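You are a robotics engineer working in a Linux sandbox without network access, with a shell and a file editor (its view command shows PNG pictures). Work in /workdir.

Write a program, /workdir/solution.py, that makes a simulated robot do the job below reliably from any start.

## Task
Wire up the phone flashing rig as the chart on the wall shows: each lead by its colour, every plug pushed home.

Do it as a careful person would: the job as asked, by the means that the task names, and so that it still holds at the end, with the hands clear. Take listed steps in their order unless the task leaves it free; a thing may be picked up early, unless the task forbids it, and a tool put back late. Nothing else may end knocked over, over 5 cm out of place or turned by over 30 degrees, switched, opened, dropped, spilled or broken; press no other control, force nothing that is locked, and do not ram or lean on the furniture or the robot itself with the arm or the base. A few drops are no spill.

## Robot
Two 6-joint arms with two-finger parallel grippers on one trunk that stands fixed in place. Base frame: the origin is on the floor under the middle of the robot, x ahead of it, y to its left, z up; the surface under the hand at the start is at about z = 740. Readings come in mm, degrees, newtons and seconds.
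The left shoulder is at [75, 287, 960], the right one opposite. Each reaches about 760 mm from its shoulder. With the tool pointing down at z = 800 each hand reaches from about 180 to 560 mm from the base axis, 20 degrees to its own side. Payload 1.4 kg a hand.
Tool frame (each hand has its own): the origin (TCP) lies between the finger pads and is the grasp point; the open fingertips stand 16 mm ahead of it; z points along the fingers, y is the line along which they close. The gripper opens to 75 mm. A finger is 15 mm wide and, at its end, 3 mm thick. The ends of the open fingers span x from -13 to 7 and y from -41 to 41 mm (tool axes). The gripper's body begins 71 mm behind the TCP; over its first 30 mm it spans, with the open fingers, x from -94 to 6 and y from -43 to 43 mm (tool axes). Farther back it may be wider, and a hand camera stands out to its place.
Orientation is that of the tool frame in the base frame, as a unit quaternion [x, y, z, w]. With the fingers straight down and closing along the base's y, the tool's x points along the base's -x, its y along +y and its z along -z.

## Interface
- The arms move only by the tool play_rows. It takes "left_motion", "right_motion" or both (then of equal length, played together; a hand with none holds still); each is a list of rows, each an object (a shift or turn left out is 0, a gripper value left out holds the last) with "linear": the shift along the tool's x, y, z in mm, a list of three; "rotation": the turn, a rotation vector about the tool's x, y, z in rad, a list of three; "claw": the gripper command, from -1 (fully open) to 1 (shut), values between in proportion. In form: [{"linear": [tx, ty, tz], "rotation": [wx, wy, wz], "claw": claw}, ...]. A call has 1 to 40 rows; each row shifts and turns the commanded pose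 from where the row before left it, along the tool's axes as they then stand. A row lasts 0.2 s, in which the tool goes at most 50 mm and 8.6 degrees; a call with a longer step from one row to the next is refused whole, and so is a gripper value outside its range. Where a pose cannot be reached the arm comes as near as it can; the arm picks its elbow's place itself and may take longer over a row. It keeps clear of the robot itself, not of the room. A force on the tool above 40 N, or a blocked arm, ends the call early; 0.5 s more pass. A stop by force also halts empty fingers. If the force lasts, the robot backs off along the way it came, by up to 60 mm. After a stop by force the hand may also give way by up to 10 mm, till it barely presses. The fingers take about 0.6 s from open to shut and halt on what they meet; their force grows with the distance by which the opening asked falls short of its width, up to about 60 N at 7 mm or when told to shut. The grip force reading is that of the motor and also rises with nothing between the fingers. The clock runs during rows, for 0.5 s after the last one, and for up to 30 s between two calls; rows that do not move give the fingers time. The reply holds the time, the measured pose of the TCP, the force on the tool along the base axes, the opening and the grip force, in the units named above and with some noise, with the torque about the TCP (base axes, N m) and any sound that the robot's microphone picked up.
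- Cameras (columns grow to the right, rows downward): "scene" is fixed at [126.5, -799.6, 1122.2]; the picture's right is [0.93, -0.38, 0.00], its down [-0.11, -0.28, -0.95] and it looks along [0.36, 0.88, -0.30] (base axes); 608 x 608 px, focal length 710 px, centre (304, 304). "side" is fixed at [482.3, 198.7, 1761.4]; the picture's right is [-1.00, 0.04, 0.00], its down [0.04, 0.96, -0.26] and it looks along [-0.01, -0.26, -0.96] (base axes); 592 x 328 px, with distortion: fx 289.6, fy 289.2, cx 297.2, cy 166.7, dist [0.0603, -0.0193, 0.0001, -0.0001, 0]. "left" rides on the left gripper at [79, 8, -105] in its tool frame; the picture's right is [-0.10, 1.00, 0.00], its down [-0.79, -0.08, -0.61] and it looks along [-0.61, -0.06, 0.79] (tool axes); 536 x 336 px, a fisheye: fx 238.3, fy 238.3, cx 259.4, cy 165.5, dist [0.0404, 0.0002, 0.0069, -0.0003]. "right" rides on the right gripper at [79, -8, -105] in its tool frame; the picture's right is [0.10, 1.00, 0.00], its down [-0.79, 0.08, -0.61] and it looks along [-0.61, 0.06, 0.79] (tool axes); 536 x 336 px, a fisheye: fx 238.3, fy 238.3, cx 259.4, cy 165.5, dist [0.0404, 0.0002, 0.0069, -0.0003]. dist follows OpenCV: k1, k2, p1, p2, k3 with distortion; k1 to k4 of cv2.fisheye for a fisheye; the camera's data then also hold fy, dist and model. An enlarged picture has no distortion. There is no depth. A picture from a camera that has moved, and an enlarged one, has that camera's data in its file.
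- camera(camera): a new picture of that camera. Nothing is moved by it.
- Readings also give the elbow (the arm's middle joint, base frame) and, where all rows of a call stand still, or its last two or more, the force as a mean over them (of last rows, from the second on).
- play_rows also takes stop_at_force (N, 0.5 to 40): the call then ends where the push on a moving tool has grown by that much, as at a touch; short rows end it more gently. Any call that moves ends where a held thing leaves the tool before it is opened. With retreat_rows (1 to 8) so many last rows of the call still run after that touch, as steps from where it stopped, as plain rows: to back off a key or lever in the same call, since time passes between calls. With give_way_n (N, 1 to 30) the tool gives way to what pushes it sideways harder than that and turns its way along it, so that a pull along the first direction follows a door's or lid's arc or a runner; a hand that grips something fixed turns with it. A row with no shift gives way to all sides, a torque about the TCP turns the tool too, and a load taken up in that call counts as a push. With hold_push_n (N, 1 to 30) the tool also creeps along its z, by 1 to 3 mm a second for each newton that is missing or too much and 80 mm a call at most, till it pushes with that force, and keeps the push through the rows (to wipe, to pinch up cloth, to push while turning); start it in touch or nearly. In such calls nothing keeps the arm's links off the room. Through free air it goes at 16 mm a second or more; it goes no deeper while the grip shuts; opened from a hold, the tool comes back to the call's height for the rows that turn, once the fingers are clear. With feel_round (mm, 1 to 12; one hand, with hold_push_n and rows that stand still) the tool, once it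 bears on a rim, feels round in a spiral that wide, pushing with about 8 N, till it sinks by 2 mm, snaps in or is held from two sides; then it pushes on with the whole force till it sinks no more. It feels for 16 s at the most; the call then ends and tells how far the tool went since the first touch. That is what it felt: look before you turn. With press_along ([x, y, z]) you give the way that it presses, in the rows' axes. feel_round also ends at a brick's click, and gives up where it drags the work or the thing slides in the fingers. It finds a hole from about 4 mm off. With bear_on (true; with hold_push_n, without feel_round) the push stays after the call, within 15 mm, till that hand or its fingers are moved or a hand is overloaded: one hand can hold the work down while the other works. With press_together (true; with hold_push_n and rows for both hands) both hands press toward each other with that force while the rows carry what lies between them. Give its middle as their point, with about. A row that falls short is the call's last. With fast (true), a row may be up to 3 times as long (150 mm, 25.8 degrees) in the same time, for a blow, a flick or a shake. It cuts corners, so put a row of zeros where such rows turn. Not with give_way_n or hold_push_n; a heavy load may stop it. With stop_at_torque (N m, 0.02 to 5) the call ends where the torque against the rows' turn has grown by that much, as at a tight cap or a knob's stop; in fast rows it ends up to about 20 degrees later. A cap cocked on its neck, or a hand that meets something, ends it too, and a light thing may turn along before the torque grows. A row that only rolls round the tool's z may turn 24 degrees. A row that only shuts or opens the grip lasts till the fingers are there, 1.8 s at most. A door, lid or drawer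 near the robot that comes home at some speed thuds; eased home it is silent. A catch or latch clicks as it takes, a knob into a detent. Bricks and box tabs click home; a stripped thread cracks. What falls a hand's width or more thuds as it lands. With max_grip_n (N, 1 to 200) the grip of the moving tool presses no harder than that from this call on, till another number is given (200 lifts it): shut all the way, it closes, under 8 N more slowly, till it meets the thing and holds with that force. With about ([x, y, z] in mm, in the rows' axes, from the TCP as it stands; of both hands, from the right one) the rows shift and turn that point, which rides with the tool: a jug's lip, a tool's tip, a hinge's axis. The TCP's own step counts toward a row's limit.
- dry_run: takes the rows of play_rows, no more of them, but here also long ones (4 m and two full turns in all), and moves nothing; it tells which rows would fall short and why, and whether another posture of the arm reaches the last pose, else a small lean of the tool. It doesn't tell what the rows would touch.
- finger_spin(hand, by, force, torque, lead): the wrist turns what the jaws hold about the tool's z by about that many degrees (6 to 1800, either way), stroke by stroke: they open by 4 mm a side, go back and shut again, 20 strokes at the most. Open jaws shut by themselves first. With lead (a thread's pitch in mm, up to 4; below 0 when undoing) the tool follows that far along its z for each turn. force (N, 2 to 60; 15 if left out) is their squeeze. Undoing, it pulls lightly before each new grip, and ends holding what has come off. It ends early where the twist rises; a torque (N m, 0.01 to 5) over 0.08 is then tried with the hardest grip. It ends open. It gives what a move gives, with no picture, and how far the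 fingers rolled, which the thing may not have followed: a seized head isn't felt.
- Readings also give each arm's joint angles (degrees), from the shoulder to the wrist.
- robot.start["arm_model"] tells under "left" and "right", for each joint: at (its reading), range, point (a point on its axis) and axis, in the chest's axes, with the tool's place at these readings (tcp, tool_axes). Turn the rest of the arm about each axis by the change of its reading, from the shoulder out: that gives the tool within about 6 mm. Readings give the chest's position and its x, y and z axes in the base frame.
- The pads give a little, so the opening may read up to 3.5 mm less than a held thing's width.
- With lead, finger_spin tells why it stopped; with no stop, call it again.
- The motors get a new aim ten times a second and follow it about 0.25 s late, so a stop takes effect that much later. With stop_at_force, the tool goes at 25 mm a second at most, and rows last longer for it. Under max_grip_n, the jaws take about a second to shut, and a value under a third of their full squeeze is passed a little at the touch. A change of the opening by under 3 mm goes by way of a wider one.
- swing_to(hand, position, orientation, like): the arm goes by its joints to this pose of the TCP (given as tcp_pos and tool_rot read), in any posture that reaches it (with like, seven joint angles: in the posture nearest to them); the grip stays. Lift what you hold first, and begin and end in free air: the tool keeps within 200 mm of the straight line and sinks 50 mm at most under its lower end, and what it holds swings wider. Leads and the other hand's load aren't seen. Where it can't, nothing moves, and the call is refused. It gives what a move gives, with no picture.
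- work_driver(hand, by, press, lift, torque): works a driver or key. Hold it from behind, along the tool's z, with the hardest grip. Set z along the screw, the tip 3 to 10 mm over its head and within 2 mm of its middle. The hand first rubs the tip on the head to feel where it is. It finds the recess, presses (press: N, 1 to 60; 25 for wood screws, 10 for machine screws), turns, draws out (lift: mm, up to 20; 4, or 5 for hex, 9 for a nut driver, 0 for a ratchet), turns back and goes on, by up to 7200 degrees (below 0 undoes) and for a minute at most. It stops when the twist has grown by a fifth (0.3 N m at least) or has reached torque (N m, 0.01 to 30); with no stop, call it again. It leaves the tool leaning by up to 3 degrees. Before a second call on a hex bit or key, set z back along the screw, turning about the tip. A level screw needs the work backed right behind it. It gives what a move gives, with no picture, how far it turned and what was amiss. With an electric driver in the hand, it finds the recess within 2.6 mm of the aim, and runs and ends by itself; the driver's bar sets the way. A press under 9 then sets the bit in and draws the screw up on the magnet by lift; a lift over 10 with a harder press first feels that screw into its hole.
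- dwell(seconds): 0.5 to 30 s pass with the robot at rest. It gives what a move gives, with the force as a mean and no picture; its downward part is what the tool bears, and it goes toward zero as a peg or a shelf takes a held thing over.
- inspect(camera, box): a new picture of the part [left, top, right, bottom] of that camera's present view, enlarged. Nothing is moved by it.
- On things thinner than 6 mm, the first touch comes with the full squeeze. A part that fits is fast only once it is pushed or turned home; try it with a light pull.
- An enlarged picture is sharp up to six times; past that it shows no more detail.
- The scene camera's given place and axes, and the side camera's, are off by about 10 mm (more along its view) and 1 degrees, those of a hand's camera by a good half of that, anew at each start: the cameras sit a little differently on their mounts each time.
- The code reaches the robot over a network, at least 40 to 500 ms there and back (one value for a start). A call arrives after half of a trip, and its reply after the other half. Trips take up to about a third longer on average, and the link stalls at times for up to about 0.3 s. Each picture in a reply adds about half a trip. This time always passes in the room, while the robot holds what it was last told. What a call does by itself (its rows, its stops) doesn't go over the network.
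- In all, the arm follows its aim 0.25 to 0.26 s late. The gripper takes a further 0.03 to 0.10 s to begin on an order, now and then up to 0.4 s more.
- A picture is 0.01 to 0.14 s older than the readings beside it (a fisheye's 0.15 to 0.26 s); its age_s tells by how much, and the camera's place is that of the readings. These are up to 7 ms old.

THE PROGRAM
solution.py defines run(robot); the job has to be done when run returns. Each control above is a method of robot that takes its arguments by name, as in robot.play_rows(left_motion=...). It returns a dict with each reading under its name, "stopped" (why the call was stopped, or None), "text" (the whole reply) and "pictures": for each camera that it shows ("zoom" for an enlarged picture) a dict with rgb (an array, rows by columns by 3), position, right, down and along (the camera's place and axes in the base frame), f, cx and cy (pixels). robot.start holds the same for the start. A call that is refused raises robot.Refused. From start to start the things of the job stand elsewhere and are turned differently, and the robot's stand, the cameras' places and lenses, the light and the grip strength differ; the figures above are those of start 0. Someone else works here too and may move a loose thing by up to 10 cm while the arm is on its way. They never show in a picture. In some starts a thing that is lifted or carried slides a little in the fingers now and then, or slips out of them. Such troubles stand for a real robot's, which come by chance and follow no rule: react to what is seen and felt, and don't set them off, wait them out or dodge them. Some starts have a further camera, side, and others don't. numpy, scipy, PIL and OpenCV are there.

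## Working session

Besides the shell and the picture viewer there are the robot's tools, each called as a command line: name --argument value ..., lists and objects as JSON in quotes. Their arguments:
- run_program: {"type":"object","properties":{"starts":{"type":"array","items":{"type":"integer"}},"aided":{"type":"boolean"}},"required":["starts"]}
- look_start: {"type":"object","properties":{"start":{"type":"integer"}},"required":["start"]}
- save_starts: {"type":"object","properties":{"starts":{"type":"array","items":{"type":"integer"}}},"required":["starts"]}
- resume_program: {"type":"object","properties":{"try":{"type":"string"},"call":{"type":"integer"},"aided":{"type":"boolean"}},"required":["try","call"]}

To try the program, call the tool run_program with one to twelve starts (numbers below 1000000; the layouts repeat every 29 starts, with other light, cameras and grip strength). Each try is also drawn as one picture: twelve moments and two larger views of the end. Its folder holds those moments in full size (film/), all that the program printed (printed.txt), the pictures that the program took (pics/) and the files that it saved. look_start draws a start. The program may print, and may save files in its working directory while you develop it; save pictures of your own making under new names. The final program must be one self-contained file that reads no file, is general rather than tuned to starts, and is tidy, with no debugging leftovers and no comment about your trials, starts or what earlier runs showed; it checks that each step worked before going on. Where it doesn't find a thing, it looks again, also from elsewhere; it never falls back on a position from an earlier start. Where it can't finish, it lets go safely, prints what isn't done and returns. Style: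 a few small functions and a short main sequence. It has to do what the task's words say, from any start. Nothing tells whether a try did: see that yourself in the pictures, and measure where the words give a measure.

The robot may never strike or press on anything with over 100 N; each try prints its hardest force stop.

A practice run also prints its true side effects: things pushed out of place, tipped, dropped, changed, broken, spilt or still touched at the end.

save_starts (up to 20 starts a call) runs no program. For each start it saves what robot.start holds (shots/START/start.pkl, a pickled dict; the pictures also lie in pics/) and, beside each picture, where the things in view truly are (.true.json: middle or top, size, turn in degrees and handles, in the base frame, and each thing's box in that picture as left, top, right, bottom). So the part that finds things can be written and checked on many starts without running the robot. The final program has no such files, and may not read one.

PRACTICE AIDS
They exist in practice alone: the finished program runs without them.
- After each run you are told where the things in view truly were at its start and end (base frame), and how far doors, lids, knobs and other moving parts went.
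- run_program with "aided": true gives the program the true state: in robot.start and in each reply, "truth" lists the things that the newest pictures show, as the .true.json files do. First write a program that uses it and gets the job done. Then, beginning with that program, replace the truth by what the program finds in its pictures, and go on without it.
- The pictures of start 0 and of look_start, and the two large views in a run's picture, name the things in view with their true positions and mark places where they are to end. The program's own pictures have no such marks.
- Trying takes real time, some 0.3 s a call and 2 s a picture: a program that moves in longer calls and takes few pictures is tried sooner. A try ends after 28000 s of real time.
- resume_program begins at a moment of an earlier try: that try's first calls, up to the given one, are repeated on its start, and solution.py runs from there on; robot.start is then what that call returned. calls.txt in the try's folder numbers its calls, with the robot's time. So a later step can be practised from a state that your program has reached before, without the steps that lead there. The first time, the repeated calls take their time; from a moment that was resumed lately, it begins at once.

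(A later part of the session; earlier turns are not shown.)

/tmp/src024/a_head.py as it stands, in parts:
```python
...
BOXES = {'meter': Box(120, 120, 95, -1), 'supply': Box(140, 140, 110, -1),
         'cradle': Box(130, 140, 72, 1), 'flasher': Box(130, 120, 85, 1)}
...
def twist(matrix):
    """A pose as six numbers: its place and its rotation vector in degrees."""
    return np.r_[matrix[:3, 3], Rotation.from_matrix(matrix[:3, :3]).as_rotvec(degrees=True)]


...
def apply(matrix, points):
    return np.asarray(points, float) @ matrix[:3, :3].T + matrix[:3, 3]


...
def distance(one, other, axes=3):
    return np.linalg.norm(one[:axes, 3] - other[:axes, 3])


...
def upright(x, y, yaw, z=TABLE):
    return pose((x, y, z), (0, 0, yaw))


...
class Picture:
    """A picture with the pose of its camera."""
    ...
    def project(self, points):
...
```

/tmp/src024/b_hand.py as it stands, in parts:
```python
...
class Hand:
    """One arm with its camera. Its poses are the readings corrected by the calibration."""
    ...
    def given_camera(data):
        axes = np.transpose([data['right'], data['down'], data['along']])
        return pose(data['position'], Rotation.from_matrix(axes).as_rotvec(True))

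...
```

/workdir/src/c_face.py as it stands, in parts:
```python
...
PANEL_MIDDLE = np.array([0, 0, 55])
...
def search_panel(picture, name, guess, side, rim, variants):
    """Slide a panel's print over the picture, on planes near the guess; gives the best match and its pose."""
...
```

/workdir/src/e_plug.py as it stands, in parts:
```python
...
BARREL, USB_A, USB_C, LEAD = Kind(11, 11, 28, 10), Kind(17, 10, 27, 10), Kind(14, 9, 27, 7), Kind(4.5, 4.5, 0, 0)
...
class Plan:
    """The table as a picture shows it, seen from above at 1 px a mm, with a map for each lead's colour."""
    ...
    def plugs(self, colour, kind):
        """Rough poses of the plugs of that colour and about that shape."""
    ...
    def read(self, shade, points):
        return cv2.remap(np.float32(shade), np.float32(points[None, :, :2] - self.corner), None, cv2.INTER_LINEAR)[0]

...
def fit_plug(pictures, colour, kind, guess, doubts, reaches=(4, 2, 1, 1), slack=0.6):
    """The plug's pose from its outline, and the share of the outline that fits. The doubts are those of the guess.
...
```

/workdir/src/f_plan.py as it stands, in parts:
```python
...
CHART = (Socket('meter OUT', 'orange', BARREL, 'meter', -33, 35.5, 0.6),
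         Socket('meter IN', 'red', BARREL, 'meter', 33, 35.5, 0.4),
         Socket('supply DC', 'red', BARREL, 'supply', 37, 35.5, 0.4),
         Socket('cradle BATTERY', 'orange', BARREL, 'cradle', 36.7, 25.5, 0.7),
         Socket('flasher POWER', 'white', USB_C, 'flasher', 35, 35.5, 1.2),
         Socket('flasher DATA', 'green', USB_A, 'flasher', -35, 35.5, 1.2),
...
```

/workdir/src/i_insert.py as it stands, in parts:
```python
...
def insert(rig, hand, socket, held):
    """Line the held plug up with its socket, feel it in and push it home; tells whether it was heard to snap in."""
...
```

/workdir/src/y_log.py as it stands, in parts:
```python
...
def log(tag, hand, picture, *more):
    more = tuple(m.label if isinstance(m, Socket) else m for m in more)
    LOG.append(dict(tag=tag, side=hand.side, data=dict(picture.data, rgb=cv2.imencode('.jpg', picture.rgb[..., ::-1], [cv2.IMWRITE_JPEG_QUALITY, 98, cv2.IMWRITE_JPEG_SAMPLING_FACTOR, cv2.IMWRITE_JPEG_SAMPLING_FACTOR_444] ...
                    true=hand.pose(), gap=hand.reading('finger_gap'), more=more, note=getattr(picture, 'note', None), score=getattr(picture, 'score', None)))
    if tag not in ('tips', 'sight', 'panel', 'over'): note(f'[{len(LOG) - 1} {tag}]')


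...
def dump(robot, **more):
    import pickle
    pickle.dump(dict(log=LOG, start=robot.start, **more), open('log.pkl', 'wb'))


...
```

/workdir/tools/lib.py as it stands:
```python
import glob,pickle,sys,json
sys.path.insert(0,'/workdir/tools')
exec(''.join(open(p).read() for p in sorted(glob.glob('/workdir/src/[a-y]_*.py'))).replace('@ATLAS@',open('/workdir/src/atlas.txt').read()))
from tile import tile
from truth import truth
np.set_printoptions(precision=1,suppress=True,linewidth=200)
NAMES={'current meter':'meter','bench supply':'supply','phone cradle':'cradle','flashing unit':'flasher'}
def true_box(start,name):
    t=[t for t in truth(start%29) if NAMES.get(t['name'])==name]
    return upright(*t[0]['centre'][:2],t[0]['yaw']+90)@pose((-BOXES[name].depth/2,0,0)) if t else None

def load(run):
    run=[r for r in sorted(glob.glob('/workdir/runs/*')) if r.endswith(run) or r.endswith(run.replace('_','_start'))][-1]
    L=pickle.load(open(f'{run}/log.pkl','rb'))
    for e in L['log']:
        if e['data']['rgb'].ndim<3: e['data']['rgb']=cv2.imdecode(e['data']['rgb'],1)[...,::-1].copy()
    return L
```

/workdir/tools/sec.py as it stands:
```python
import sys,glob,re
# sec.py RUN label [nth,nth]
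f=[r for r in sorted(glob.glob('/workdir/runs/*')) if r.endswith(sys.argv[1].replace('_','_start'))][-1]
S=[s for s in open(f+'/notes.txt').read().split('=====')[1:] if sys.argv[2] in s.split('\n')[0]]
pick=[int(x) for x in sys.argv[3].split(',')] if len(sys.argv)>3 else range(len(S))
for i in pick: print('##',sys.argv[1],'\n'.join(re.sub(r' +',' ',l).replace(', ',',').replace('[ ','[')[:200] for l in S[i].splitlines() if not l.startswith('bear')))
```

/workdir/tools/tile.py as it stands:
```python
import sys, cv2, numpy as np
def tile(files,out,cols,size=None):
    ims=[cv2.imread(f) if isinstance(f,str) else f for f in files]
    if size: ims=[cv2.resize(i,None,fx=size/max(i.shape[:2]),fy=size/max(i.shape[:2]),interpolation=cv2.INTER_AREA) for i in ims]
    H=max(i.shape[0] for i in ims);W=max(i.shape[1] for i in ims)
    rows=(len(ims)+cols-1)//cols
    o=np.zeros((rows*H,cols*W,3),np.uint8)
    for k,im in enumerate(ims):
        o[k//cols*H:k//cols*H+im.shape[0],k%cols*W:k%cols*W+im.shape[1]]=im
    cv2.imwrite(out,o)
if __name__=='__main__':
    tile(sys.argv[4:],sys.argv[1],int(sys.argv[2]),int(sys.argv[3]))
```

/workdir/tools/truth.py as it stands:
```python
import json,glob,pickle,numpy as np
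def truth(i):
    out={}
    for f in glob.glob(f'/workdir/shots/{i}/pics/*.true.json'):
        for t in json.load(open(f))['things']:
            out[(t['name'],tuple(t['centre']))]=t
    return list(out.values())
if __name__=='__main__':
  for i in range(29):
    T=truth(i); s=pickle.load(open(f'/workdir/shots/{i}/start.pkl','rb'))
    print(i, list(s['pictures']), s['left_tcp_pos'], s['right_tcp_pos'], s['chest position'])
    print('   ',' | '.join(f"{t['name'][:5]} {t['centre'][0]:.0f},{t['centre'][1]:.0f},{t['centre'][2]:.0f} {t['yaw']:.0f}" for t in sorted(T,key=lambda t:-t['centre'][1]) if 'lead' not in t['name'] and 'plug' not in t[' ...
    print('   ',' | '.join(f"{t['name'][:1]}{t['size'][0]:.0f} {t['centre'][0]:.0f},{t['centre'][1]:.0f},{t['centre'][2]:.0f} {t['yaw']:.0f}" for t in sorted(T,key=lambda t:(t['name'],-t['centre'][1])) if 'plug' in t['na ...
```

View /workdir/view/p.png

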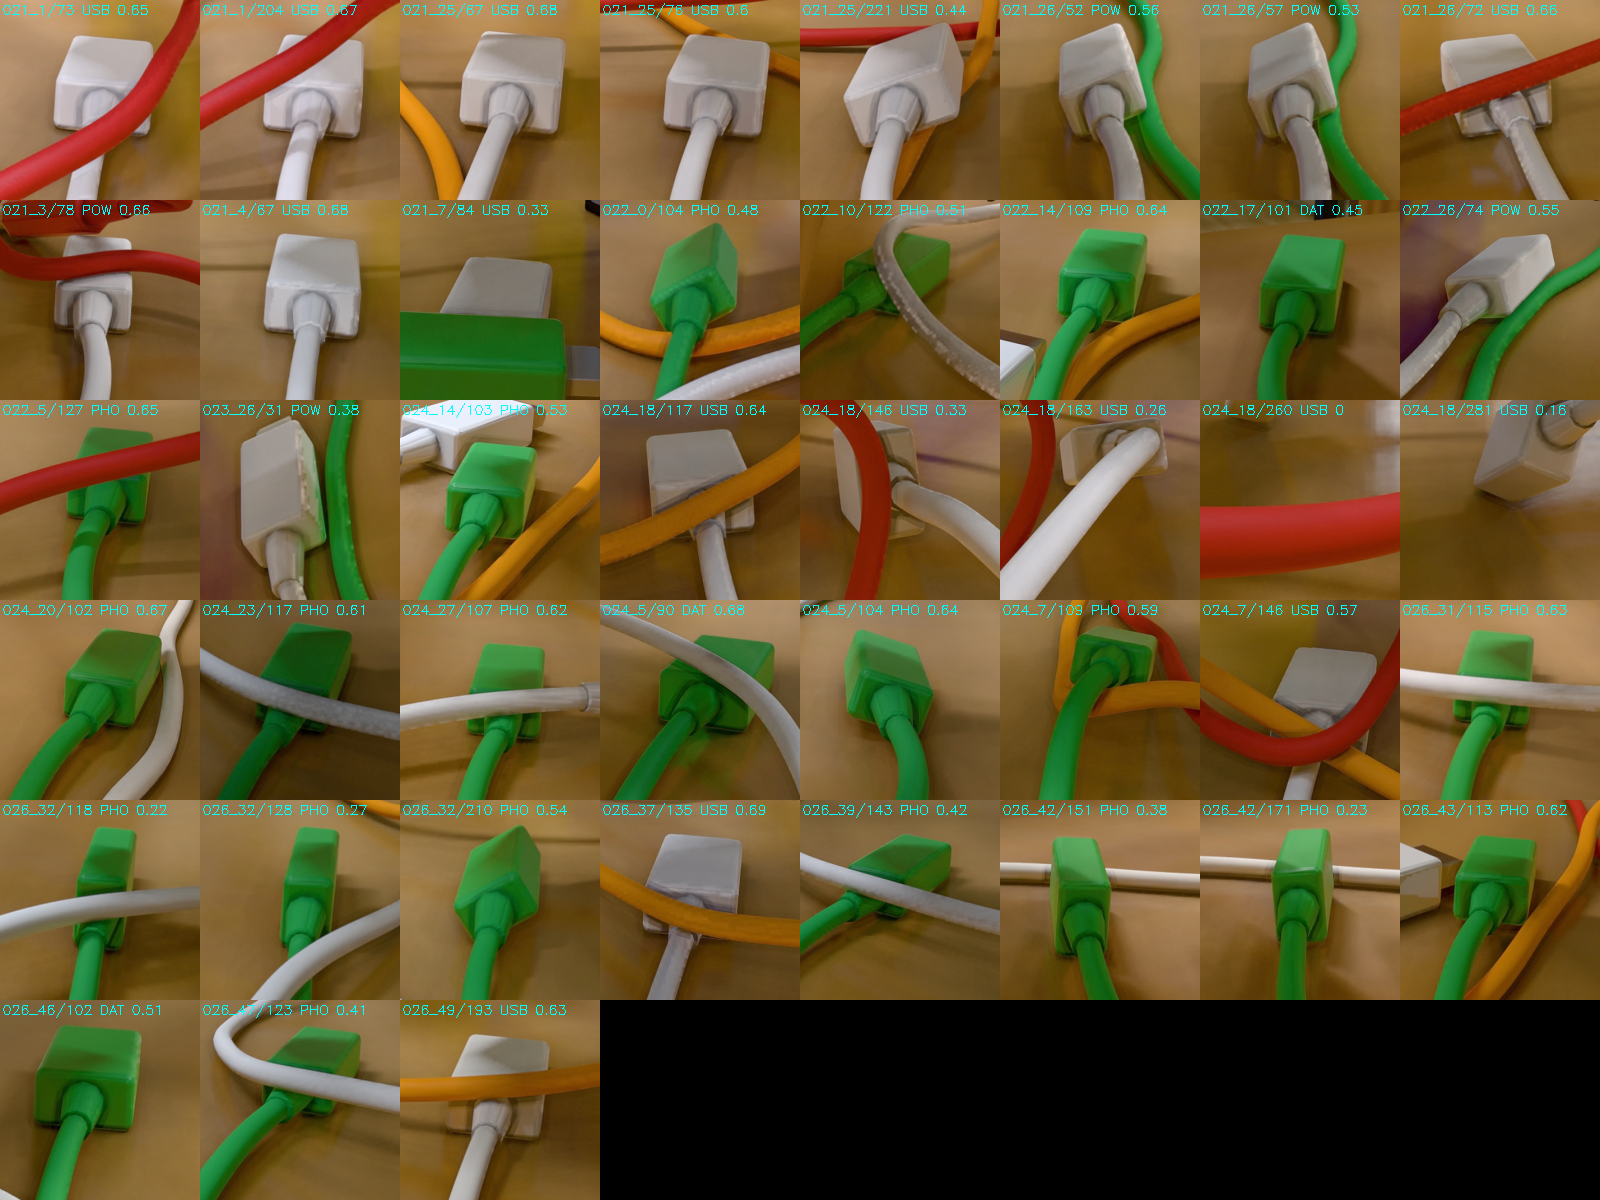

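```bash
cd /workdir && python3 tools/sec.py 026_39 DATA | cut -c1-170 | grep -v '^way \[\|^lifted\|^let up'; python3 tools/sec.py 026_39 USB 0 | cut -c1-170 | grep -v '^way \[\|^lifted\|^let up\|^panel' | tail -18
```

```text
## 026_39  flasher DATA t=568.6 real=1574 cpu=111
[95 examine] examine right [(0.5,14),(0.82,17)] [426.4 -234.1 744.7 0.5 -2.1 -97.3]
way ('right',(45,20,12,0)) clutter 70 over True
[96 high] [97 low] found [-0.3 -2.5 0.3] guess [424.1 -233.8 744.8] fit [423.3 -232.5 744.7 -1.7 0.1 -97.9] 0.84
part [-8.8 -0.7 -9.2 0.2 -0.2 -0.2] [-3.3,-3.3,1.8]
[98 part] down [0.2 0.9 -0.5 -0.1 0.1 -0.1] [-2.8,-0.2,5.4]
[99 down] gap 16.1 [-1.3,0.6,3.6]
[100 lifted] way [-93.6 -33. 89.2 7.6 -11.1 -75.9] [1.5,1.1,-0.8] [-0.04,-0.03,0.02] 16.0
[101 above] panel [2.9 2.2 -3.1 -0.2 0. 0.2] (145,160,185)
[103 held] [104 held] held [-0. 0.5 1.2 0. 2. 0. ] 0.71
panel [-3. 0. 2.8 0. -0.1 0. ] (80,93,185)
panel [0.2 -1.1 -0.4 0. -0. -0.1] (93,96,185)
panel [-0.1 0. -0.1 0. -0. -0. ] (95,96,185)
[cp392] near [-13.3 -0.3 -0.1 -0.1 -2. 0.1] [-1.1,0.1,0.6] [-0.04,0.03,0.03] 16.0
felt [-11.9,-1.9,1.9] None ['uch: [6.6,0.4,1.0]']
press 10 False [0.7 -0.8 0.1 -0. 0.4 -0.1] [-9.8,0.1,0.6] [0.07,0.15,0.02]
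after [-11.5 -6.8 -10.5 -3.9 14.8 0.4] [-0.7,-0.1,-0.4] [0.04,-0.02,0.02] 16.1
panel [1.4 -1.4 -0.3 0.1 0. 1. ] (92,101,185)
entered True -3.05 -4.87 -5.91
[109 failed] [110 held] [111 held] held [-0. -0.5 0.2 0. 2. 0. ] 0.75
panel [-0.3 1.7 1. -0.1 0.1 0.3] (87,103,185)
panel [0.1 -1.2 -0.5 0.1 -0.1 -0.2] (90,94,185)
panel [-0. -0.8 -0.1 -0. -0.1 -0. ] (94,96,185)
[cp415] near [-13.1 -0.2 0.8 -0.1 -2.1 -0.2] [-1.9,-0.6,2.2] [-0.05,0.03,-0.01] 16.0
felt [1.7,1.3,-2.2] None it sank and bears again,or is held fro ['ch: [4.5,-0.5,2.8]']
press 10 False [-3.4 -1.8 0.6 0.4 -0.8 0.3] [-11.7,-2.2,3.0] [0.04,0.16,-0.03]
STOP 418 stopped in row 11 (right hand): the arm was blocked; the commanded pose is now the measured one
press 16 False [-10.9 -15.1 8.3 2.8 -2.6 1.4] [2.9,0.8,-6.3] [-0.02,0.26,0.02]
after [6.2 -15.4 -0.1 -2.1 2.4 -1.1] [-1.8,0.3,2.3] [0.07,0.0,0.0] 16.0
panel None 0
refound [12.5 -16.5 -2.4 0.1 0.1 8.4]
panel [0. 0.1 -0.5 0. -0.1 0. ] (163,164,185)
[118 seat] panel [-1.5 1.8 -0.3 -0.3 0. 0.2] (163,164,185)
panel [0. -0. 0. -0. -0. -0.] (163,164,185)
[121 seat] seat flasher DATA [-5.1 1. 0.6 -2.9 1.1 -10.3] 0.91 proud 3.94
reseat 3.94 15.8
press 10 False [-7.4 -7.1 4.6 1.7 -1.8 0.4] [-4.0,-1.4,-5.2] [-0.07,0.27,-0.02]
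panel [15.6 7.2 -9.6 -3.9 4.6 -2.8] (12,19,185)
panel [-0.1 0.2 -0.2 0. 0.4 0.1] (13,16,185)
[124 seat] panel None 0
refound [-11.2 -17.4 8.1 3.8 -5.1 6.8]
panel [0.2 0. -0.2 -0.2 -0.1 0. ] (163,164,185)
[128 seat] seat flasher DATA [-3. -0.9 -1.9 -0.3 -3.4 -2.8] 0.46 proud 1.84
reseat 1.84 15.5
press 7 False [-2.6 -1.7 -0.1 0.3 -0.7 0.2] [-6.1,0.0,-1.9] [0.0,0.11,0.04]
STOP 475 stopped in row 9 (right hand): the arm was blocked; the commanded pose is now the measured one
press 12 False [-4.3 -6.8 4.6 1.4 -1.4 0.5] [0.9,-0.2,-1.9] [-0.02,0.12,-0.03]
panel [4.7 -9.2 -0.4 0.2 -0.2 4.1] (162,165,185)
panel [0.1 0. -0.1 -0. 0. -0. ] (162,165,185)
[131 seat] panel [-0.7 1.5 -0.5 -0.3 0.2 0. ] (163,165,185)
panel [0. -0. 0.1 -0. -0. -0. ] (163,165,185)
[134 seat] seat flasher DATA [-6.3 0.5 -0.3 -1.8 -8. -5.6] 0.86 proud 5.08
## 026_39  check flasher DATA t=1077.3 real=3034 cpu=159
panel [0.6 0.2 -0.2 0.3 -0.1 0.1] (153,156,185)
panel [-0. -0. 0.1 0. -0. 0. ] (153,155,185)
[177 seat] panel [-0.8 -0.6 0.2 -0.4 0.1 -0.1] (162,164,185)
panel [0. 0. 0. 0. -0. 0.] (162,164,185)
[180 seat] seat flasher DATA [-6.4 0.7 -0. -1.9 -6.6 -7.5] 0.86 proud 5.19
reseat 5.19 15.7
press 10 False [-3.7 -1.8 1.2 0.2 -1.1 -0.1] [-8.6,-2.0,-1.2] [-0.04,0.07,0.0]
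STOP 668 stopped in row 11 (right hand): the arm was blocked; the commanded pose is now the measured one
press 16 False [-1.2 -1.8 1.5 0.1 -0.6 0.3] [-0.7,0.6,-1.2] [0.0,0.05,-0.01]
STOP 669 stopped in row 27 (right hand): the arm was blocked; the commanded pose is now the measured one
HEARD 669 snap
press 20 True [-3.9 -1.1 4. -0.2 -1.6 0.2] [2.3,1.2,-4.2] [-0.07,0.16,-0.03]
panel [1.9 -1.8 -0.2 0.3 -0.1 0.3] (151,154,185)
panel [-0.1 0. 0.2 0. -0. 0. ] (151,154,185)
[183 seat] panel [-0.4 1.3 -0.1 -0.2 0.1 0.1] (161,164,185)
panel [0. -0. 0. -0. -0. -0.] (161,164,185)
[186 seat] seat flasher DATA [-1.7 0.1 -0. -0.3 -6.4 -0.4] 0.83 proud 0.52
[161 above] panel [2.7 1.3 -2.1 -0.3 0.1 -0.5] (85,96,108)
[163 held] [164 held] held [-0.5 0.2 -3. 0. 11. 0. ] 0.72
[cp616] near [-13.5 -0.2 1.2 0. -2.4 0.2] [-0.8,0.3,1.5] [-0.02,0.01,0.02] 15.4
felt [-10.3,1.6,4.5] None ['uch: [2.8,0.1,2.1]']
press 10 False [-1.3 0.2 -0.1 -0.1 0.2 -0.3] [-10.0,0.0,-0.6] [-0.15,0.07,-0.04]
after [-5.2 -0.8 -5.8 2.7 3.1 -0.1] [0.0,-0.5,0.1] [-0.12,-0.02,-0.06] 15.4
entered True 5.44 0.14 -5.26
[169 failed] [170 held] [171 held] held [-0. 0.2 0.2 0. -0. 0. ] 0.6
[cp638] near [-12.7 0.4 0.9 0. -2.4 -0.4] [-1.4,0.1,-0.2] [-0.06,-0.05,0.07] 15.4
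felt [0.2,-0.4,1.4] None it sank and bears again,or is held from ['ch: [3.0,-0.7,0.5]']
press 10 False [-2.4 0.9 0.8 0.1 -0.5 -0.6] [-8.8,1.4,-2.0] [-0.07,0.14,0.03]
press 16 False [-3.3 1.9 1.6 -0.1 -0.6 -1. ] [-13.8,-0.7,0.2] [-0.04,0.15,-0.02]
STOP 642 stopped in row 9 (left hand): the arm was blocked; the commanded pose is now the measured one
press 20 False [-1.6 0.5 1.4 0.8 0.1 -0.9] [-0.6,-0.4,0.1] [0.04,0.11,0.01]
STOP 643 stopped in row 27 (left hand): the arm was blocked; the commanded pose is now the measured one
HEARD 643 snap
press 24 True [-5.8 -5.5 6.9 2.9 -0.3 -2.1] [-1.9,0.9,-0.1] [0.06,0.03,0.09]
after [1. -6.1 -5.2 -0.7 -0.2 -1.6] [-1.9,0.9,-0.1] [0.06,0.03,0.09] 15.4
```

```bash
cd /workdir && for r in 31 46; do grep -B4 -A4 'STOP.*limit' runs/026_start$r/notes.txt | cut -c1-200 | sed 's/  */ /g'; done; python3 tools/sec.py 026_49 DATA 0,1,2 | cut -c1-170 | grep -v '^way \[\|^lifted\|^let up\|^panel'
```

```text
[113 examine] examine right [(0.8, 14)] [ 271.9 -119.5 743.7 -1.4 -0.6 67.7]
way ('right', (45, 0, 0, 0)) clutter 0 over True
[114 high] [115 low] found [ 0.5 -0.3 0.8] guess [ 272.2 -119.6 744.8] fit [ 271.1 -120.2 745.5 0.9 -1. 67.6] 0.63
part [-8.1 0.5 -7.7 -0.1 -0.2 -0.2] [-0.4, -0.6, 1.9]
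[116 part] STOP 414 stopped in row 2 (right hand): the force on the tool passed its limit at 40 N (the readings are from after the
down [ 0.1 0.4 -0.4 0.1 0. 0.2] [-2.1, -2.6, 6.4]
[117 down] gap 12.4 [-1.0, -0.9, 4.2]
lifted [-215. -58.3 -7. 1.1 0.3 69. ] [0.9, 0.4, -0.8] [0.03, -0.01, 0.02] 12.4
[118 lifted] way [-174. -14.9 72.3 0.5 0.2 69. ] [-0.4, -0.5, -1.4] [0.03, -0.05, 0.03] 12.4
way None clutter 27 over True
relay left 11 [0. 0. 0. 0. 0. 0.] Grasp(tilt=25, skew=-10, lean=-12, flipped=0) to [407.7 276.8 745.6 0. 0. 65. ] 0
part [ -6.1 -1.3 -11.3 -0. -0. -0.1] [-1.0, 0.0, 0.0]
[37 part] down [-0.7 3.5 -1.3 -1. -0.2 0.8] [-5.1, 0.4, 9.3]
[38 down] STOP 123 stopped in row 1 (left hand): the force on the tool passed its limit at 40 N (the readings are from after the 
gap 15.9 [0.7, -0.5, -0.2]
[40 examine] examine left [(0.88, 11)] [448.3 275. 745.8 0.3 -0.3 83.3]
way ('left', (45, -10, -12, 0)) clutter 28 over True
[41 high] [42 low] found [ 0.9 0.6 -0.3] guess [447.3 275.1 746.1] fit [448.2 275.1 745.7 -1.3 -0.1 82.6] 0.73
## 026_49  flasher DATA t=604.2 real=1759 cpu=121
[118 examine] examine right [(0.5,14),(0.8,17)] [249. -282.6 745.4 -0. -1.9 -93.9]
way ('right',(38,20,0,0)) clutter 90 over True
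[119 high] [120 low] found [2.4 1.2 -0.4] guess [249.3 -282.6 747. ] fit [248.2 -282.7 746.3 -1.4 -0.4 -93.9] 0.77
part [-7.3 0.3 -9.8 -0.1 0.2 -0. ] [0.7,-0.9,1.2]
[121 part] down [1.1 0.2 0.9 0.1 -0.2 -0.3] [-0.6,0.4,6.6]
[122 down] gap 16.0 [-1.2,-0.5,4.5]
[123 lifted] way [-197.4 29. 101.7 -0.2 0.2 -76.3] [-0.5,0.8,-1.4] [0.01,0.01,-0.01] 15.9
[124 above] panel [1.7 3.8 -2. -0.1 0.1 0.3] (148,157,185)
[126 held] [127 held] held [-0.4 -0.2 2.9 0. -9.5 0. ] 0.79
trouble in insert the plug has turned in the fingers 15.9 [0.0,-0.3,0.3]
[128 trouble] TROUBLE the plug has turned in the fingers
## 026_49  flasher DATA t=680.0 real=1990 cpu=125
[130 examine] examine right [(0.5,14),(0.81,17)] [251.5 -262.5 745.6 -0.7 0.5 46.4]
way ('right',(45,20,12,0)) clutter 107 over True
relay right 17 [0. -0. 0. 0. 0. 0.] Grasp(tilt=25,skew=20,lean=12,flipped=0) to [291.5 -222.5 745.6 0. 0. 71.4] 0
part [-5.2 1.5 -10.2 -0.3 0.1 0. ] [-1.1,0.4,0.3]
[131 part] down [-0.8 -1.1 -1.8 0.2 0. 0.2] [0.2,-1.0,7.9]
[132 down] gap 15.9 [-0.6,-0.4,6.7]
[134 examine] examine right [(0.54,14),(0.85,17)] [300.1 -221.5 744. -0.5 -0.4 71.5]
way ('right',(45,0,0,0)) clutter 0 over False
[135 high] [136 low] found [-2. 2.3 1. ] guess [297.8 -220.7 743.8] fit [298.2 -223.3 745.2 -1.6 2.6 71. ] 0.81
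down [0.8 1.4 0.6 -0.2 -0.3 0.5] [-5.5,-2.5,12.5]
[137 down] gap 16.1 [-2.3,-2.1,8.5]
[138 lifted] way [-169.7 72.3 105.9 0. 0.2 68.5] [-0.9,0.7,0.3] [-0.01,0.0,-0.01] 16.1
[139 above] panel [0.2 -1.7 -0.2 -0.1 -0.1 -0.3] (162,175,185)
[141 held] [142 held] held [-0. -0.2 3.9 0. -1. 0. ] 0.76
[cp531] near [-12.4 0.4 0.4 -0. -2.5 0.1] [-0.2,-0.6,0.4] [0.0,-0.02,0.03] 16.1
felt [1.1,-0.8,1.0] None it sank and bears again,or is held fro ['h: [-1.3,0.6,-3.2]']
press 10 False [-23.9 -6.5 2.1 1.6 -5.4 -1.1] [-7.5,-0.8,-4.0] [-0.02,0.31,0.01]
after [6.5 -6.8 -12.8 -0.5 12.7 -1.1] [-1.0,0.6,0.0] [-0.02,-0.02,0.02] 15.7
[148 seat] panel None (7,12,185)
refound [-2.7 -14.6 3. 2.3 -2.6 4.7]
[152 seat] seat flasher DATA [0. 0. 0. 0. 0. 0.] 0 proud -1.2
## 026_49  flasher DATA t=816.7 real=2436 cpu=144
[154 examine] examine right [(0.88,14),(0.49,17)] [293.9 -188.6 743.6 -3.4 -1.1 47.6]
[156 examine] examine right [(0.81,14),(0.49,17)] [294.4 -188.9 743.3 -3.2 -1. 47.6]
[158 examine] examine right [(0.31,14),(0.9,17)] [501.9 -343.9 745.8 0.2 -0.4 18.6]
way ('right',(45,0,0,0)) clutter 27 over True
relay right 17 [0. 0. 0. 0. 0. 0.] Grasp(tilt=45,skew=0,lean=0,flipped=0) to [481.9 -383.9 745.8 0. 0. 18.6] 0
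part [-8. -0.2 -7.9 0.1 -0. -0. ] [-1.1,0.0,0.7]
[159 part] down [0.2 -0.2 1. 0.1 -0.4 -0.1] [-2.1,0.6,3.1]
[160 down] gap 15.8 [-0.5,0.4,2.4]
[162 examine] examine right [(0.35,14),(0.82,17)] [484.3 -382.2 744.8 -1.5 -0.2 18.9]
way ('right',(45,0,0,0)) clutter 49 over True
[163 high] [164 low] found [-1.1 -2.6 0.2] guess [485.1 -384.7 744.3] fit [481.4 -385.1 746. -0.3 -0.2 18.9] 0.9
part [-8.4 0.1 -8.1 -0. -0. 0. ] [0.7,-0.2,0.7]
[165 part] down [1.1 -0.2 0.3 0. 0.1 -0.1] [-2.5,0.4,5.2]
[166 down] gap 16.0 [-1.0,0.5,1.7]
[167 lifted] way [-94.1 -10.3 103.8 0.3 0.3 8.5] [1.3,0.3,-0.4] [-0.05,-0.01,-0.03] 16.0
[168 above] panel [0.1 1.3 -1.5 0.2 0.1 0.3] (156,169,185)
[170 held] [171 held] held [-0. 0.1 1.9 0. -0.5 0. ] 0.84
[cp643] near [-11. 0.1 2. -0.2 -2.7 -0.1] [-0.4,-0.5,-0.7] [0.02,0.0,0.02] 16.0
felt [-0.5,0.0,0.3] snap it sank and bears again,or is held fro ['uch: [6.6,2.0,1.2]']
after [-0.5 0.4 0.6 -0.3 0.4 -1.6] [-0.5,0.0,0.3] [-0.01,-0.01,0.01] 16.0
```

```bash
cd /workdir && cp -r src /tmp/src026 && cat > /tmp/s36b.py <<'EOF'
import sys; sys.path.insert(0,'tools')
from lib import *
from PIL import Image
for n,name in (('014','meter'),('017','supply'),('011','cradle'),('017','cradle')):
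    d=json.load(open(f'runs/026_start36/pics/{n}_left.json')); d['rgb']=np.array(Image.open(f'runs/026_start36/pics/{n}_left.png').convert('RGB'))
    p=Picture(d,Hand.given_camera(d))
    s,place=search_panel(p,name,upright(500,255-170*list(BOXES).index(name),0),190,45,product(range(-108,109,12),(-4,0,4),range(-24,25,12)))
    print(n,name,s,twist(place),p.project(apply(place,PANEL_MIDDLE)))
EOF
python3 /tmp/s36b.py
cat > /tmp/edge.py <<'EOF'
import sys,re; sys.path.insert(0,'tools')
from lib import *
from multiprocessing import Pool
def one(d):
    out=[]
    L=pickle.load(open(d,'rb'))['log']
    for i,e in enumerate(L):
        if e['tag']!='examine' or e['more'][1] is None: continue
        sock=[s for s in CHART if s.label==e['more'][0]][0]
        if sock.kind==BARREL: continue
        e['data']['rgb']=cv2.imdecode(e['data']['rgb'],1)[...,::-1].copy()
        p=Picture(e['data'],e['pose']); rough=e['more'][1]
        plan=Plan(p,[],rough[:,3],(70,70)); r=[]
        for kind in (USB_C,USB_A):
            for k in (kind,kind._replace(width=kind.height,height=kind.width)):
                r.append(max([fit_plug([p],sock.colour,k,g,(4,4,2,2,2,8),slack=0.6 if 'PHONE' in sock.label or 'USB' in sock.label else .1)[1] for g in plan.plugs(sock.colour,k) if distance(g,rough)<40],default=0))
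        out.append((d[5:-8].replace('start',''),i,sock.label.split()[1],np.round(r,2)))
    return out
cv2.setNumThreads(1)
with Pool(6) as P: R=sum(P.map(one,sorted(glob.glob('runs/02[246]_*/log.pkl'))),[])
pickle.dump(R,open('/tmp/edge.pkl','wb'))
np.set_printoptions(precision=2)
print(len(R))
for run,i,lab,r in R:
    own=r[:2] if lab=='PHONE' else r[2:] if lab=='USB' else r
    if max(own[1::2])>max(own[::2])-0.1: print(run,i,lab,r)
EOF
time python3 /tmp/edge.py; nproc
```

```text
014 meter 0.570001482963562 [369.6 333.  839.    4.    0.   12. ] [581.4 134.6]
017 supply 0.5877436995506287 [317.2 -17.9 816.3   0.    0.  -24. ] [-66.5 151.2]
011 cradle 0.5382801294326782 [ 322.4 -146.9  789.    -4.     0.   -24. ] [-65.4 125.1]
017 cradle 0.6134777665138245 [ 393.8 -151.7  774.1    4.     0.   -12. ] [-36.7 135.1]
344
022_0 76 POWER [0.82 0.16 0.48 0.86]
022_0 102 PHONE [0.82 0.92 0.49 0.91]
022_10 73 POWER [0.83 0.18 0.57 0.86]
022_10 76 POWER [0.82 0.16 0.46 0.84]
022_10 132 USB [0.8  0.85 0.51 0.87]
022_10 138 USB [0.93 0.9  0.87 0.86]
022_11 72 POWER [0.83 0.27 0.25 0.88]
022_11 89 DATA [0.82 0.69 0.47 0.87]
022_11 117 USB [0.63 0.92 0.92 0.91]
022_13 93 POWER [0.82 0.45 0.37 0.87]
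022_13 130 PHONE [0.83 0.92 0.47 0.89]
022_14 74 POWER [0.82 0.17 0.47 0.84]
022_14 107 PHONE [0.81 0.86 0.27 0.88]
022_14 193 DATA [0.24 0.51 0.26 0.52]
022_17 79 POWER [0.83 0.2  0.56 0.91]
022_17 98 DATA [0.18 0.4  0.15 0.25]
022_17 99 DATA [0.33 0.85 0.51 0.8 ]
022_17 104 DATA [0.28 0.22 0.3  0.29]
022_17 105 DATA [0.36 0.38 0.   0.31]
022_17 106 DATA [0.35 0.41 0.   0.3 ]
022_17 112 DATA [0.87 0.3  0.27 0.79]
022_17 114 DATA [0.18 0.25 0.24 0.14]
022_17 122 DATA [0.56 0.84 0.47 0.83]
022_17 125 DATA [0.32 0.22 0.28 0.25]
022_17 126 DATA [0.74 0.42 0.45 0.85]
022_17 128 DATA [0.35 0.32 0.21 0.57]
022_17 130 DATA [0.11 0.24 0.13 0.38]
022_17 133 DATA [0.5  0.25 0.14 0.47]
022_17 137 DATA [0.39 0.35 0.32 0.35]
022_17 138 DATA [0.85 0.26 0.2  0.82]
022_17 140 DATA [0.45 0.4  0.36 0.42]
022_17 153 DATA [0.45 0.39 0.1  0.54]
022_17 155 DATA [0.42 0.27 0.24 0.53]
022_17 158 PHONE [0.35 0.3  0.32 0.39]
022_17 161 PHONE [0.27 0.19 0.38 0.22]
022_17 169 PHONE [0.39 0.38 0.29 0.36]
022_17 170 PHONE [0.36 0.3  0.4  0.31]
022_17 192 PHONE [0.27 0.54 0.3  0.25]
022_17 193 PHONE [0.41 0.32 0.47 0.37]
022_17 198 PHONE [0.35 0.27 0.15 0.32]
022_17 205 PHONE [0.33 0.38 0.   0.37]
022_17 206 PHONE [0.45 0.38 0.   0.37]
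022_2 73 POWER [0.84 0.5  0.53 0.87]
022_2 99 PHONE [0.82 0.91 0.52 0.87]
022_2 102 PHONE [0.81 0.93 0.45 0.88]
022_2 105 PHONE [0.81 0.89 0.26 0.88]
022_2 108 PHONE [0.82 0.91 0.47 0.88]
022_2 111 PHONE [0.8  0.93 0.49 0.89]
022_2 114 PHONE [0.79 0.89 0.47 0.88]
022_2 117 PHONE [0.82 0.93 0.21 0.92]
022_2 120 PHONE [0.84 0.88 0.53 0.87]
022_2 123 PHONE [0.82 0.85 0.25 0.88]
022_20 74 POWER [0.83 0.16 0.48 0.89]
022_20 89 DATA [0.5  0.49 0.73 0.71]
022_20 113 PHONE [0.85 0.78 0.51 0.79]
022_20 119 PHONE [0.81 0.86 0.27 0.91]
022_20 122 PHONE [0.81 0.9  0.56 0.91]
022_20 131 USB [0.99 0.52 0.64 0.56]
022_20 195 PHONE [0.76 0.74 0.49 0.79]
022_26 72 POWER [0.82 0.18 0.46 0.83]
022_26 101 PHONE [0.81 0.83 0.55 0.82]
022_26 116 USB [0.98 0.4  0.89 0.87]
022_5 92 POWER [0.83 0.2  0.48 0.87]
022_5 104 DATA [0.81 0.29 0.46 0.84]
022_5 122 PHONE [0.69 0.7  0.5  0.73]
022_5 125 PHONE [0.81 0.85 0.17 0.92]
022_5 137 USB [0.68 0.76 0.77 0.74]
022_7 72 POWER [0.83 0.85 0.6  0.86]
022_7 74 POWER [0.83 0.86 0.47 0.85]
022_7 76 POWER [0.82 0.85 0.55 0.84]
022_7 78 DATA [0.82 0.72 0.29 0.79]
022_7 98 PHONE [0.81 0.84 0.54 0.88]
022_7 182 POWER [0.29 0.21 0.3  0.16]
022_7 184 POWER [0.85 0.82 0.56 0.81]
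022_7 186 POWER [0.82 0.83 0.57 0.72]
022_7 188 POWER [0.84 0.83 0.55 0.71]
022_7 238 POWER [0.84 0.83 0.56 0.72]
022_7 240 POWER [0.86 0.83 0.56 0.75]
022_7 242 POWER [0.86 0.82 0.56 0.79]
022_8 74 POWER [0.82 0.33 0.55 0.88]
022_8 100 PHONE [0.85 0.9  0.47 0.89]
022_8 103 PHONE [0.84 0.9  0.46 0.91]
022_8 106 PHONE [0.81 0.89 0.48 0.89]
022_8 121 USB [0.98 0.33 0.88 0.94]
024_14 74 POWER [0.83 0.18 0.47 0.83]
024_14 101 PHONE [0.86 0.82 0.55 0.76]
024_17 79 POWER [0.7  0.54 0.71 0.62]
024_17 81 POWER [0.87 0.33 0.61 0.8 ]
024_17 87 POWER [0.87 0.31 0.58 0.78]
024_17 92 POWER [0.84 0.35 0.58 0.78]
024_17 95 POWER [0.79 0.42 0.58 0.75]
024_17 101 POWER [0.81 0.46 0.58 0.79]
024_17 106 POWER [0.79 0.56 0.57 0.77]
024_17 109 POWER [0.78 0.46 0.58 0.79]
024_17 129 PHONE [0.84 0.86 0.51 0.87]
024_17 141 USB [1.   0.54 0.82 0.9 ]
024_17 196 POWER [0.83 0.35 0.58 0.79]
024_17 198 POWER [0.8  0.41 0.58 0.76]
024_17 200 POWER [0.78 0.42 0.5  0.78]
024_17 203 POWER [0.81 0.45 0.59 0.77]
024_18 75 POWER [0.84 0.18 0.53 0.84]
024_18 101 PHONE [0.81 0.89 0.56 0.9 ]
024_18 137 USB [0.74 0.79 0.2  0.77]
024_18 141 USB [0.61 0.87 0.39 0.85]
024_18 144 USB [0.74 0.8  0.53 0.77]
024_18 150 USB [0.73 0.79 0.19 0.77]
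024_18 154 USB [0.72 0.88 0.34 0.86]
024_18 157 USB [0.74 0.82 0.43 0.79]
024_18 161 USB [0.31 0.47 0.71 0.7 ]
024_18 243 USB [0.65 0.78 0.4  0.77]
024_18 247 USB [0.47 0.83 0.25 0.82]
024_18 251 USB [0.45 0.8  0.41 0.81]
024_18 254 USB [0.65 0.72 0.4  0.45]
024_18 258 USB [0.45 0.83 0.27 0.83]
024_18 264 USB [0.48 0.81 0.4  0.8 ]
024_18 268 USB [0.5  0.81 0.41 0.81]
024_18 272 USB [0.7  0.7  0.38 0.72]
024_18 276 USB [0.63 0.57 0.37 0.68]
024_18 279 USB [0.41 0.52 0.38 0.47]
024_18 285 USB [0.72 0.77 0.22 0.76]
024_20 75 POWER [0.83 0.15 0.48 0.89]
024_21 73 POWER [0.83 0.36 0.46 0.83]
024_21 101 PHONE [0.82 0.76 0.46 0.89]
024_22 79 POWER [0.84 0.33 0.5  0.9 ]
024_22 105 PHONE [0.84 0.86 0.35 0.86]
024_22 108 PHONE [0.85 0.87 0.49 0.88]
024_22 111 PHONE [0.84 0.91 0.48 0.92]
024_22 114 PHONE [0.84 0.88 0.48 0.87]
024_22 116 PHONE [0.85 0.89 0.48 0.87]
024_22 119 PHONE [0.83 0.9  0.46 0.91]
024_22 122 PHONE [0.83 0.89 0.46 0.91]
024_23 90 POWER [0.81 0.55 0.47 0.92]
024_23 115 PHONE [0.81 0.76 0.42 0.71]
024_24 77 POWER [0.84 0.19 0.47 0.86]
024_24 80 POWER [0.83 0.16 0.42 0.85]
024_24 108 PHONE [0.81 0.85 0.48 0.91]
024_27 79 POWER [0.83 0.22 0.48 0.88]
024_28 76 POWER [0.82 0.18 0.43 0.84]
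024_28 88 DATA [0.82 0.14 0.47 0.86]
024_5 73 POWER [0.83 0.21 0.48 0.87]
024_5 85 DATA [0.79 0.51 0.22 0.81]
024_5 102 PHONE [0.82 0.76 0.49 0.76]
024_7 73 POWER [0.82 0.2  0.52 0.86]
024_7 86 DATA [0.81 0.18 0.45 0.84]
024_7 107 PHONE [0.81 0.74 0.53 0.72]
024_7 129 PHONE [0.77 0.83 0.37 0.79]
024_7 132 PHONE [0.83 0.75 0.56 0.81]
026_31 85 POWER [0.83 0.18 0.52 0.86]
026_31 113 PHONE [0.8 0.9 0.5 0.9]
026_32 79 POWER [0.82 0.48 0.53 0.85]
026_32 116 PHONE [0.45 0.86 0.43 0.86]
026_32 122 PHONE [0.37 0.86 0.41 0.85]
026_32 126 PHONE [0.48 0.86 0.44 0.85]
026_32 132 PHONE [0.41 0.85 0.4  0.86]
026_32 135 PHONE [0.25 0.72 0.32 0.63]
026_32 138 PHONE [0.31 0.85 0.4  0.85]
026_32 204 PHONE [0.45 0.87 0.4  0.85]
026_32 208 PHONE [0.81 0.93 0.44 0.92]
026_32 213 PHONE [0.81 0.92 0.46 0.91]
026_32 217 PHONE [0.81 0.91 0.47 0.85]
026_34 103 POWER [0.83 0.52 0.53 0.88]
026_34 116 DATA [0.81 0.15 0.45 0.82]
026_34 134 PHONE [0.82 0.86 0.46 0.84]
026_34 138 PHONE [0.82 0.86 0.47 0.88]
026_37 90 POWER [0.83 0.19 0.47 0.86]
026_37 118 PHONE [0.81 0.86 0.23 0.85]
026_39 79 POWER [0.84 0.2  0.53 0.87]
026_39 82 POWER [0.83 0.19 0.45 0.86]
026_39 141 PHONE [0.83 0.87 0.55 0.81]
026_42 79 POWER [0.83 0.34 0.57 0.92]
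026_42 108 PHONE [0.83 0.75 0.54 0.77]
026_42 145 PHONE [0.27 0.93 0.4  0.89]
026_42 149 PHONE [0.44 0.86 0.37 0.83]
026_42 154 PHONE [0.27 0.91 0.38 0.85]
026_42 158 PHONE [0.22 0.88 0.41 0.88]
026_42 161 PHONE [0.46 0.84 0.41 0.85]
026_42 164 PHONE [0.42 0.89 0.39 0.87]
026_42 169 PHONE [0.44 0.87 0.4  0.87]
026_42 230 PHONE [0.47 0.81 0.35 0.83]
026_42 233 PHONE [0.24 0.89 0.45 0.85]
026_42 236 PHONE [0.35 0.25 0.35 0.35]
026_42 239 PHONE [0.27 0.85 0.37 0.86]
026_42 247 PHONE [0.36 0.87 0.45 0.82]
026_42 250 PHONE [0.35 0.38 0.35 0.36]
026_42 253 PHONE [0.31 0.85 0.35 0.82]
026_42 261 PHONE [0.27 0.88 0.45 0.79]
026_42 264 PHONE [0.35 0.31 0.35 0.34]
026_42 267 PHONE [0.32 0.84 0.36 0.86]
026_42 317 PHONE [0.28 0.88 0.45 0.84]
026_42 320 PHONE [0.39 0.36 0.35 0.34]
026_42 323 PHONE [0.3  0.83 0.36 0.83]
026_42 331 PHONE [0.26 0.87 0.45 0.85]
026_42 337 PHONE [0.32 0.85 0.35 0.81]
026_42 345 PHONE [0.3  0.88 0.45 0.82]
026_42 348 PHONE [0.35 0.25 0.35 0.35]
026_42 351 PHONE [0.31 0.85 0.36 0.83]
026_43 85 POWER [0.83 0.19 0.47 0.85]
026_43 111 PHONE [0.8  0.74 0.34 0.69]
026_43 125 USB [0.98 0.49 0.87 0.79]
026_46 84 POWER [0.83 0.32 0.57 0.92]
026_47 93 POWER [0.84 0.22 0.58 0.86]
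026_47 121 PHONE [0.8  0.84 0.52 0.85]
026_47 135 USB [0.27 0.44 0.76 0.68]
026_49 105 POWER [0.82 0.3  0.41 0.9 ]
026_49 154 DATA [0.87 0.32 0.49 0.83]
026_49 156 DATA [0.79 0.18 0.5  0.85]
026_49 176 PHONE [0.81 0.88 0.56 0.86]
026_51 83 POWER [0.84 0.21 0.26 0.92]
026_51 120 PHONE [0.81 0.93 0.53 0.88]
2
real	2m23.770s
user	4m9.758s
sys	0m23.738s
```

```bash
cd /workdir && cat > /tmp/reg.py <<'EOF'
import sys,re; sys.path.insert(0,'tools')
from lib import *
R=[]
for d in sorted(glob.glob('runs/02[46]_*/notes.txt')):
    for s in open(d).read().split('=====')[1:]:
        lab=' '.join(s.split()[:2])
        if 'check' in lab: continue
        sock=[c for c in CHART if c.label==lab][0]
        H=re.findall(r'held \[(.*?)\] ([\d.]+)',s); m=re.search(r'felt \[.*?\] snap.*\nafter \[(.*?)\]',s); w=re.search(r"way \('(\w+)', \((.*?)\)",s)
        if len(H)==1 and m:
            h=np.array(H[0][0].split(),float); a=np.array(m[1].split(),float)
            R.append((sock.kind.width,h[2],h[4],a[0]+sock.gap, h[2]+np.radians(h[4])*sock.kind.length))
R=np.array(R); np.set_printoptions(precision=2)
for w in (11,14,17):
    r=R[R[:,0]==w]; 
    for cols in ([1],[4],[1,2]):
        A=np.c_[r[:,cols],np.ones(len(r))]; c=np.linalg.lstsq(A,r[:,3],rcond=None)[0]; e=r[:,3]-A@c
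        print(w,len(r),cols,'raw mean/sd',round(r[:,3].mean(),2),round(r[:,3].std(),2),c,'resid sd',round(e.std(),2),'range',np.percentile(e,[0,5,95,100]))
EOF
python3 /tmp/reg.py
```

```text
11 82 [1] raw mean/sd 1.76 4.32 [-2.12  5.79] resid sd 3.47 range [-9.24 -4.22  4.98 17.02]
11 82 [4] raw mean/sd 1.76 4.32 [-1.8   4.45] resid sd 3.51 range [-8.39 -3.42  6.5  15.25]
11 82 [1, 2] raw mean/sd 1.76 4.32 [-2.21 -0.46  5.57] resid sd 3.37 range [-9.58 -3.78  5.57 15.65]
14 40 [1] raw mean/sd 0.92 1.97 [-0.83  2.38] resid sd 1.38 range [-3.48 -2.22  2.07  2.31]
14 40 [4] raw mean/sd 0.92 1.97 [-1.01  2.3 ] resid sd 1.34 range [-3.12 -2.54  1.51  2.91]
14 40 [1, 2] raw mean/sd 0.92 1.97 [-0.99 -0.33  2.38] resid sd 1.32 range [-3.19 -2.4   1.79  2.41]
17 32 [1] raw mean/sd 1.13 2.18 [-0.68  2.55] resid sd 2.0 range [-2.91 -2.47  2.93  7.79]
17 32 [4] raw mean/sd 1.13 2.18 [-0.63  2.09] resid sd 2.01 range [-2.58 -2.3   3.02  7.78]
17 32 [1, 2] raw mean/sd 1.13 2.18 [-0.7  -0.12  2.44] resid sd 2.0 range [-2.77 -2.43  2.96  7.73]
```

```bash
cd /workdir && cat tools/ed.py; python3 - <<'EOF'
import pickle,glob
out=[]
for d in sorted(glob.glob('/workdir/runs/02[246]_*/log.pkl')):
    L=pickle.load(open(d,'rb'))['log']
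    S=[e for e in L if e['tag']=='sight'][:18]
    out.append(''.join('.' if e['more'][1] is not None else 'X' for e in S)+f" {min([e['score'] for e in S] or [0]):.2f}")
print(out)
EOF
```

```text
def edit(name,*pairs):
    p=f'/workdir/src/{name}.py'; s=open(p).read()
    for a,b in pairs:
        assert s.count(a)==1,(name,a,s.count(a))
        s=s.replace(a,b)
    open(p,'w').write(s)
def between(name,a,b):
    s=open(f'/workdir/src/{name}.py').read(); i=s.index(a); return s[i:s.index(b,i) if b else None]
['.................. 0.71', '.................. 0.76', '.................. 0.78', '.................. 0.74', '.................. 0.56', '.................. 0.71', '.................. 0.74', '.................. 0.77', '.................. 0.77', '.................. 0.72', '.................. 0.74', '.................. 0.76', '.................. 0.56', '.................. 0.68', '.................. 0.78', '.................. 0.74', '.................. 0.76', '.................. 0.74', '.................. 0.77', '.................. 0.78', '.................. 0.71', '.................. 0.78', '.................. 0.77', '.................. 0.77', '.................. 0.77', '.................. 0.72', '.................. 0.78', ' 0.00', '.................. 0.66', '.................. 0.72', '.................. 0.73', '.................. 0.57', '.................. 0.75', '.................. 0.75', '.................. 0.76', '.................. 0.72']
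```

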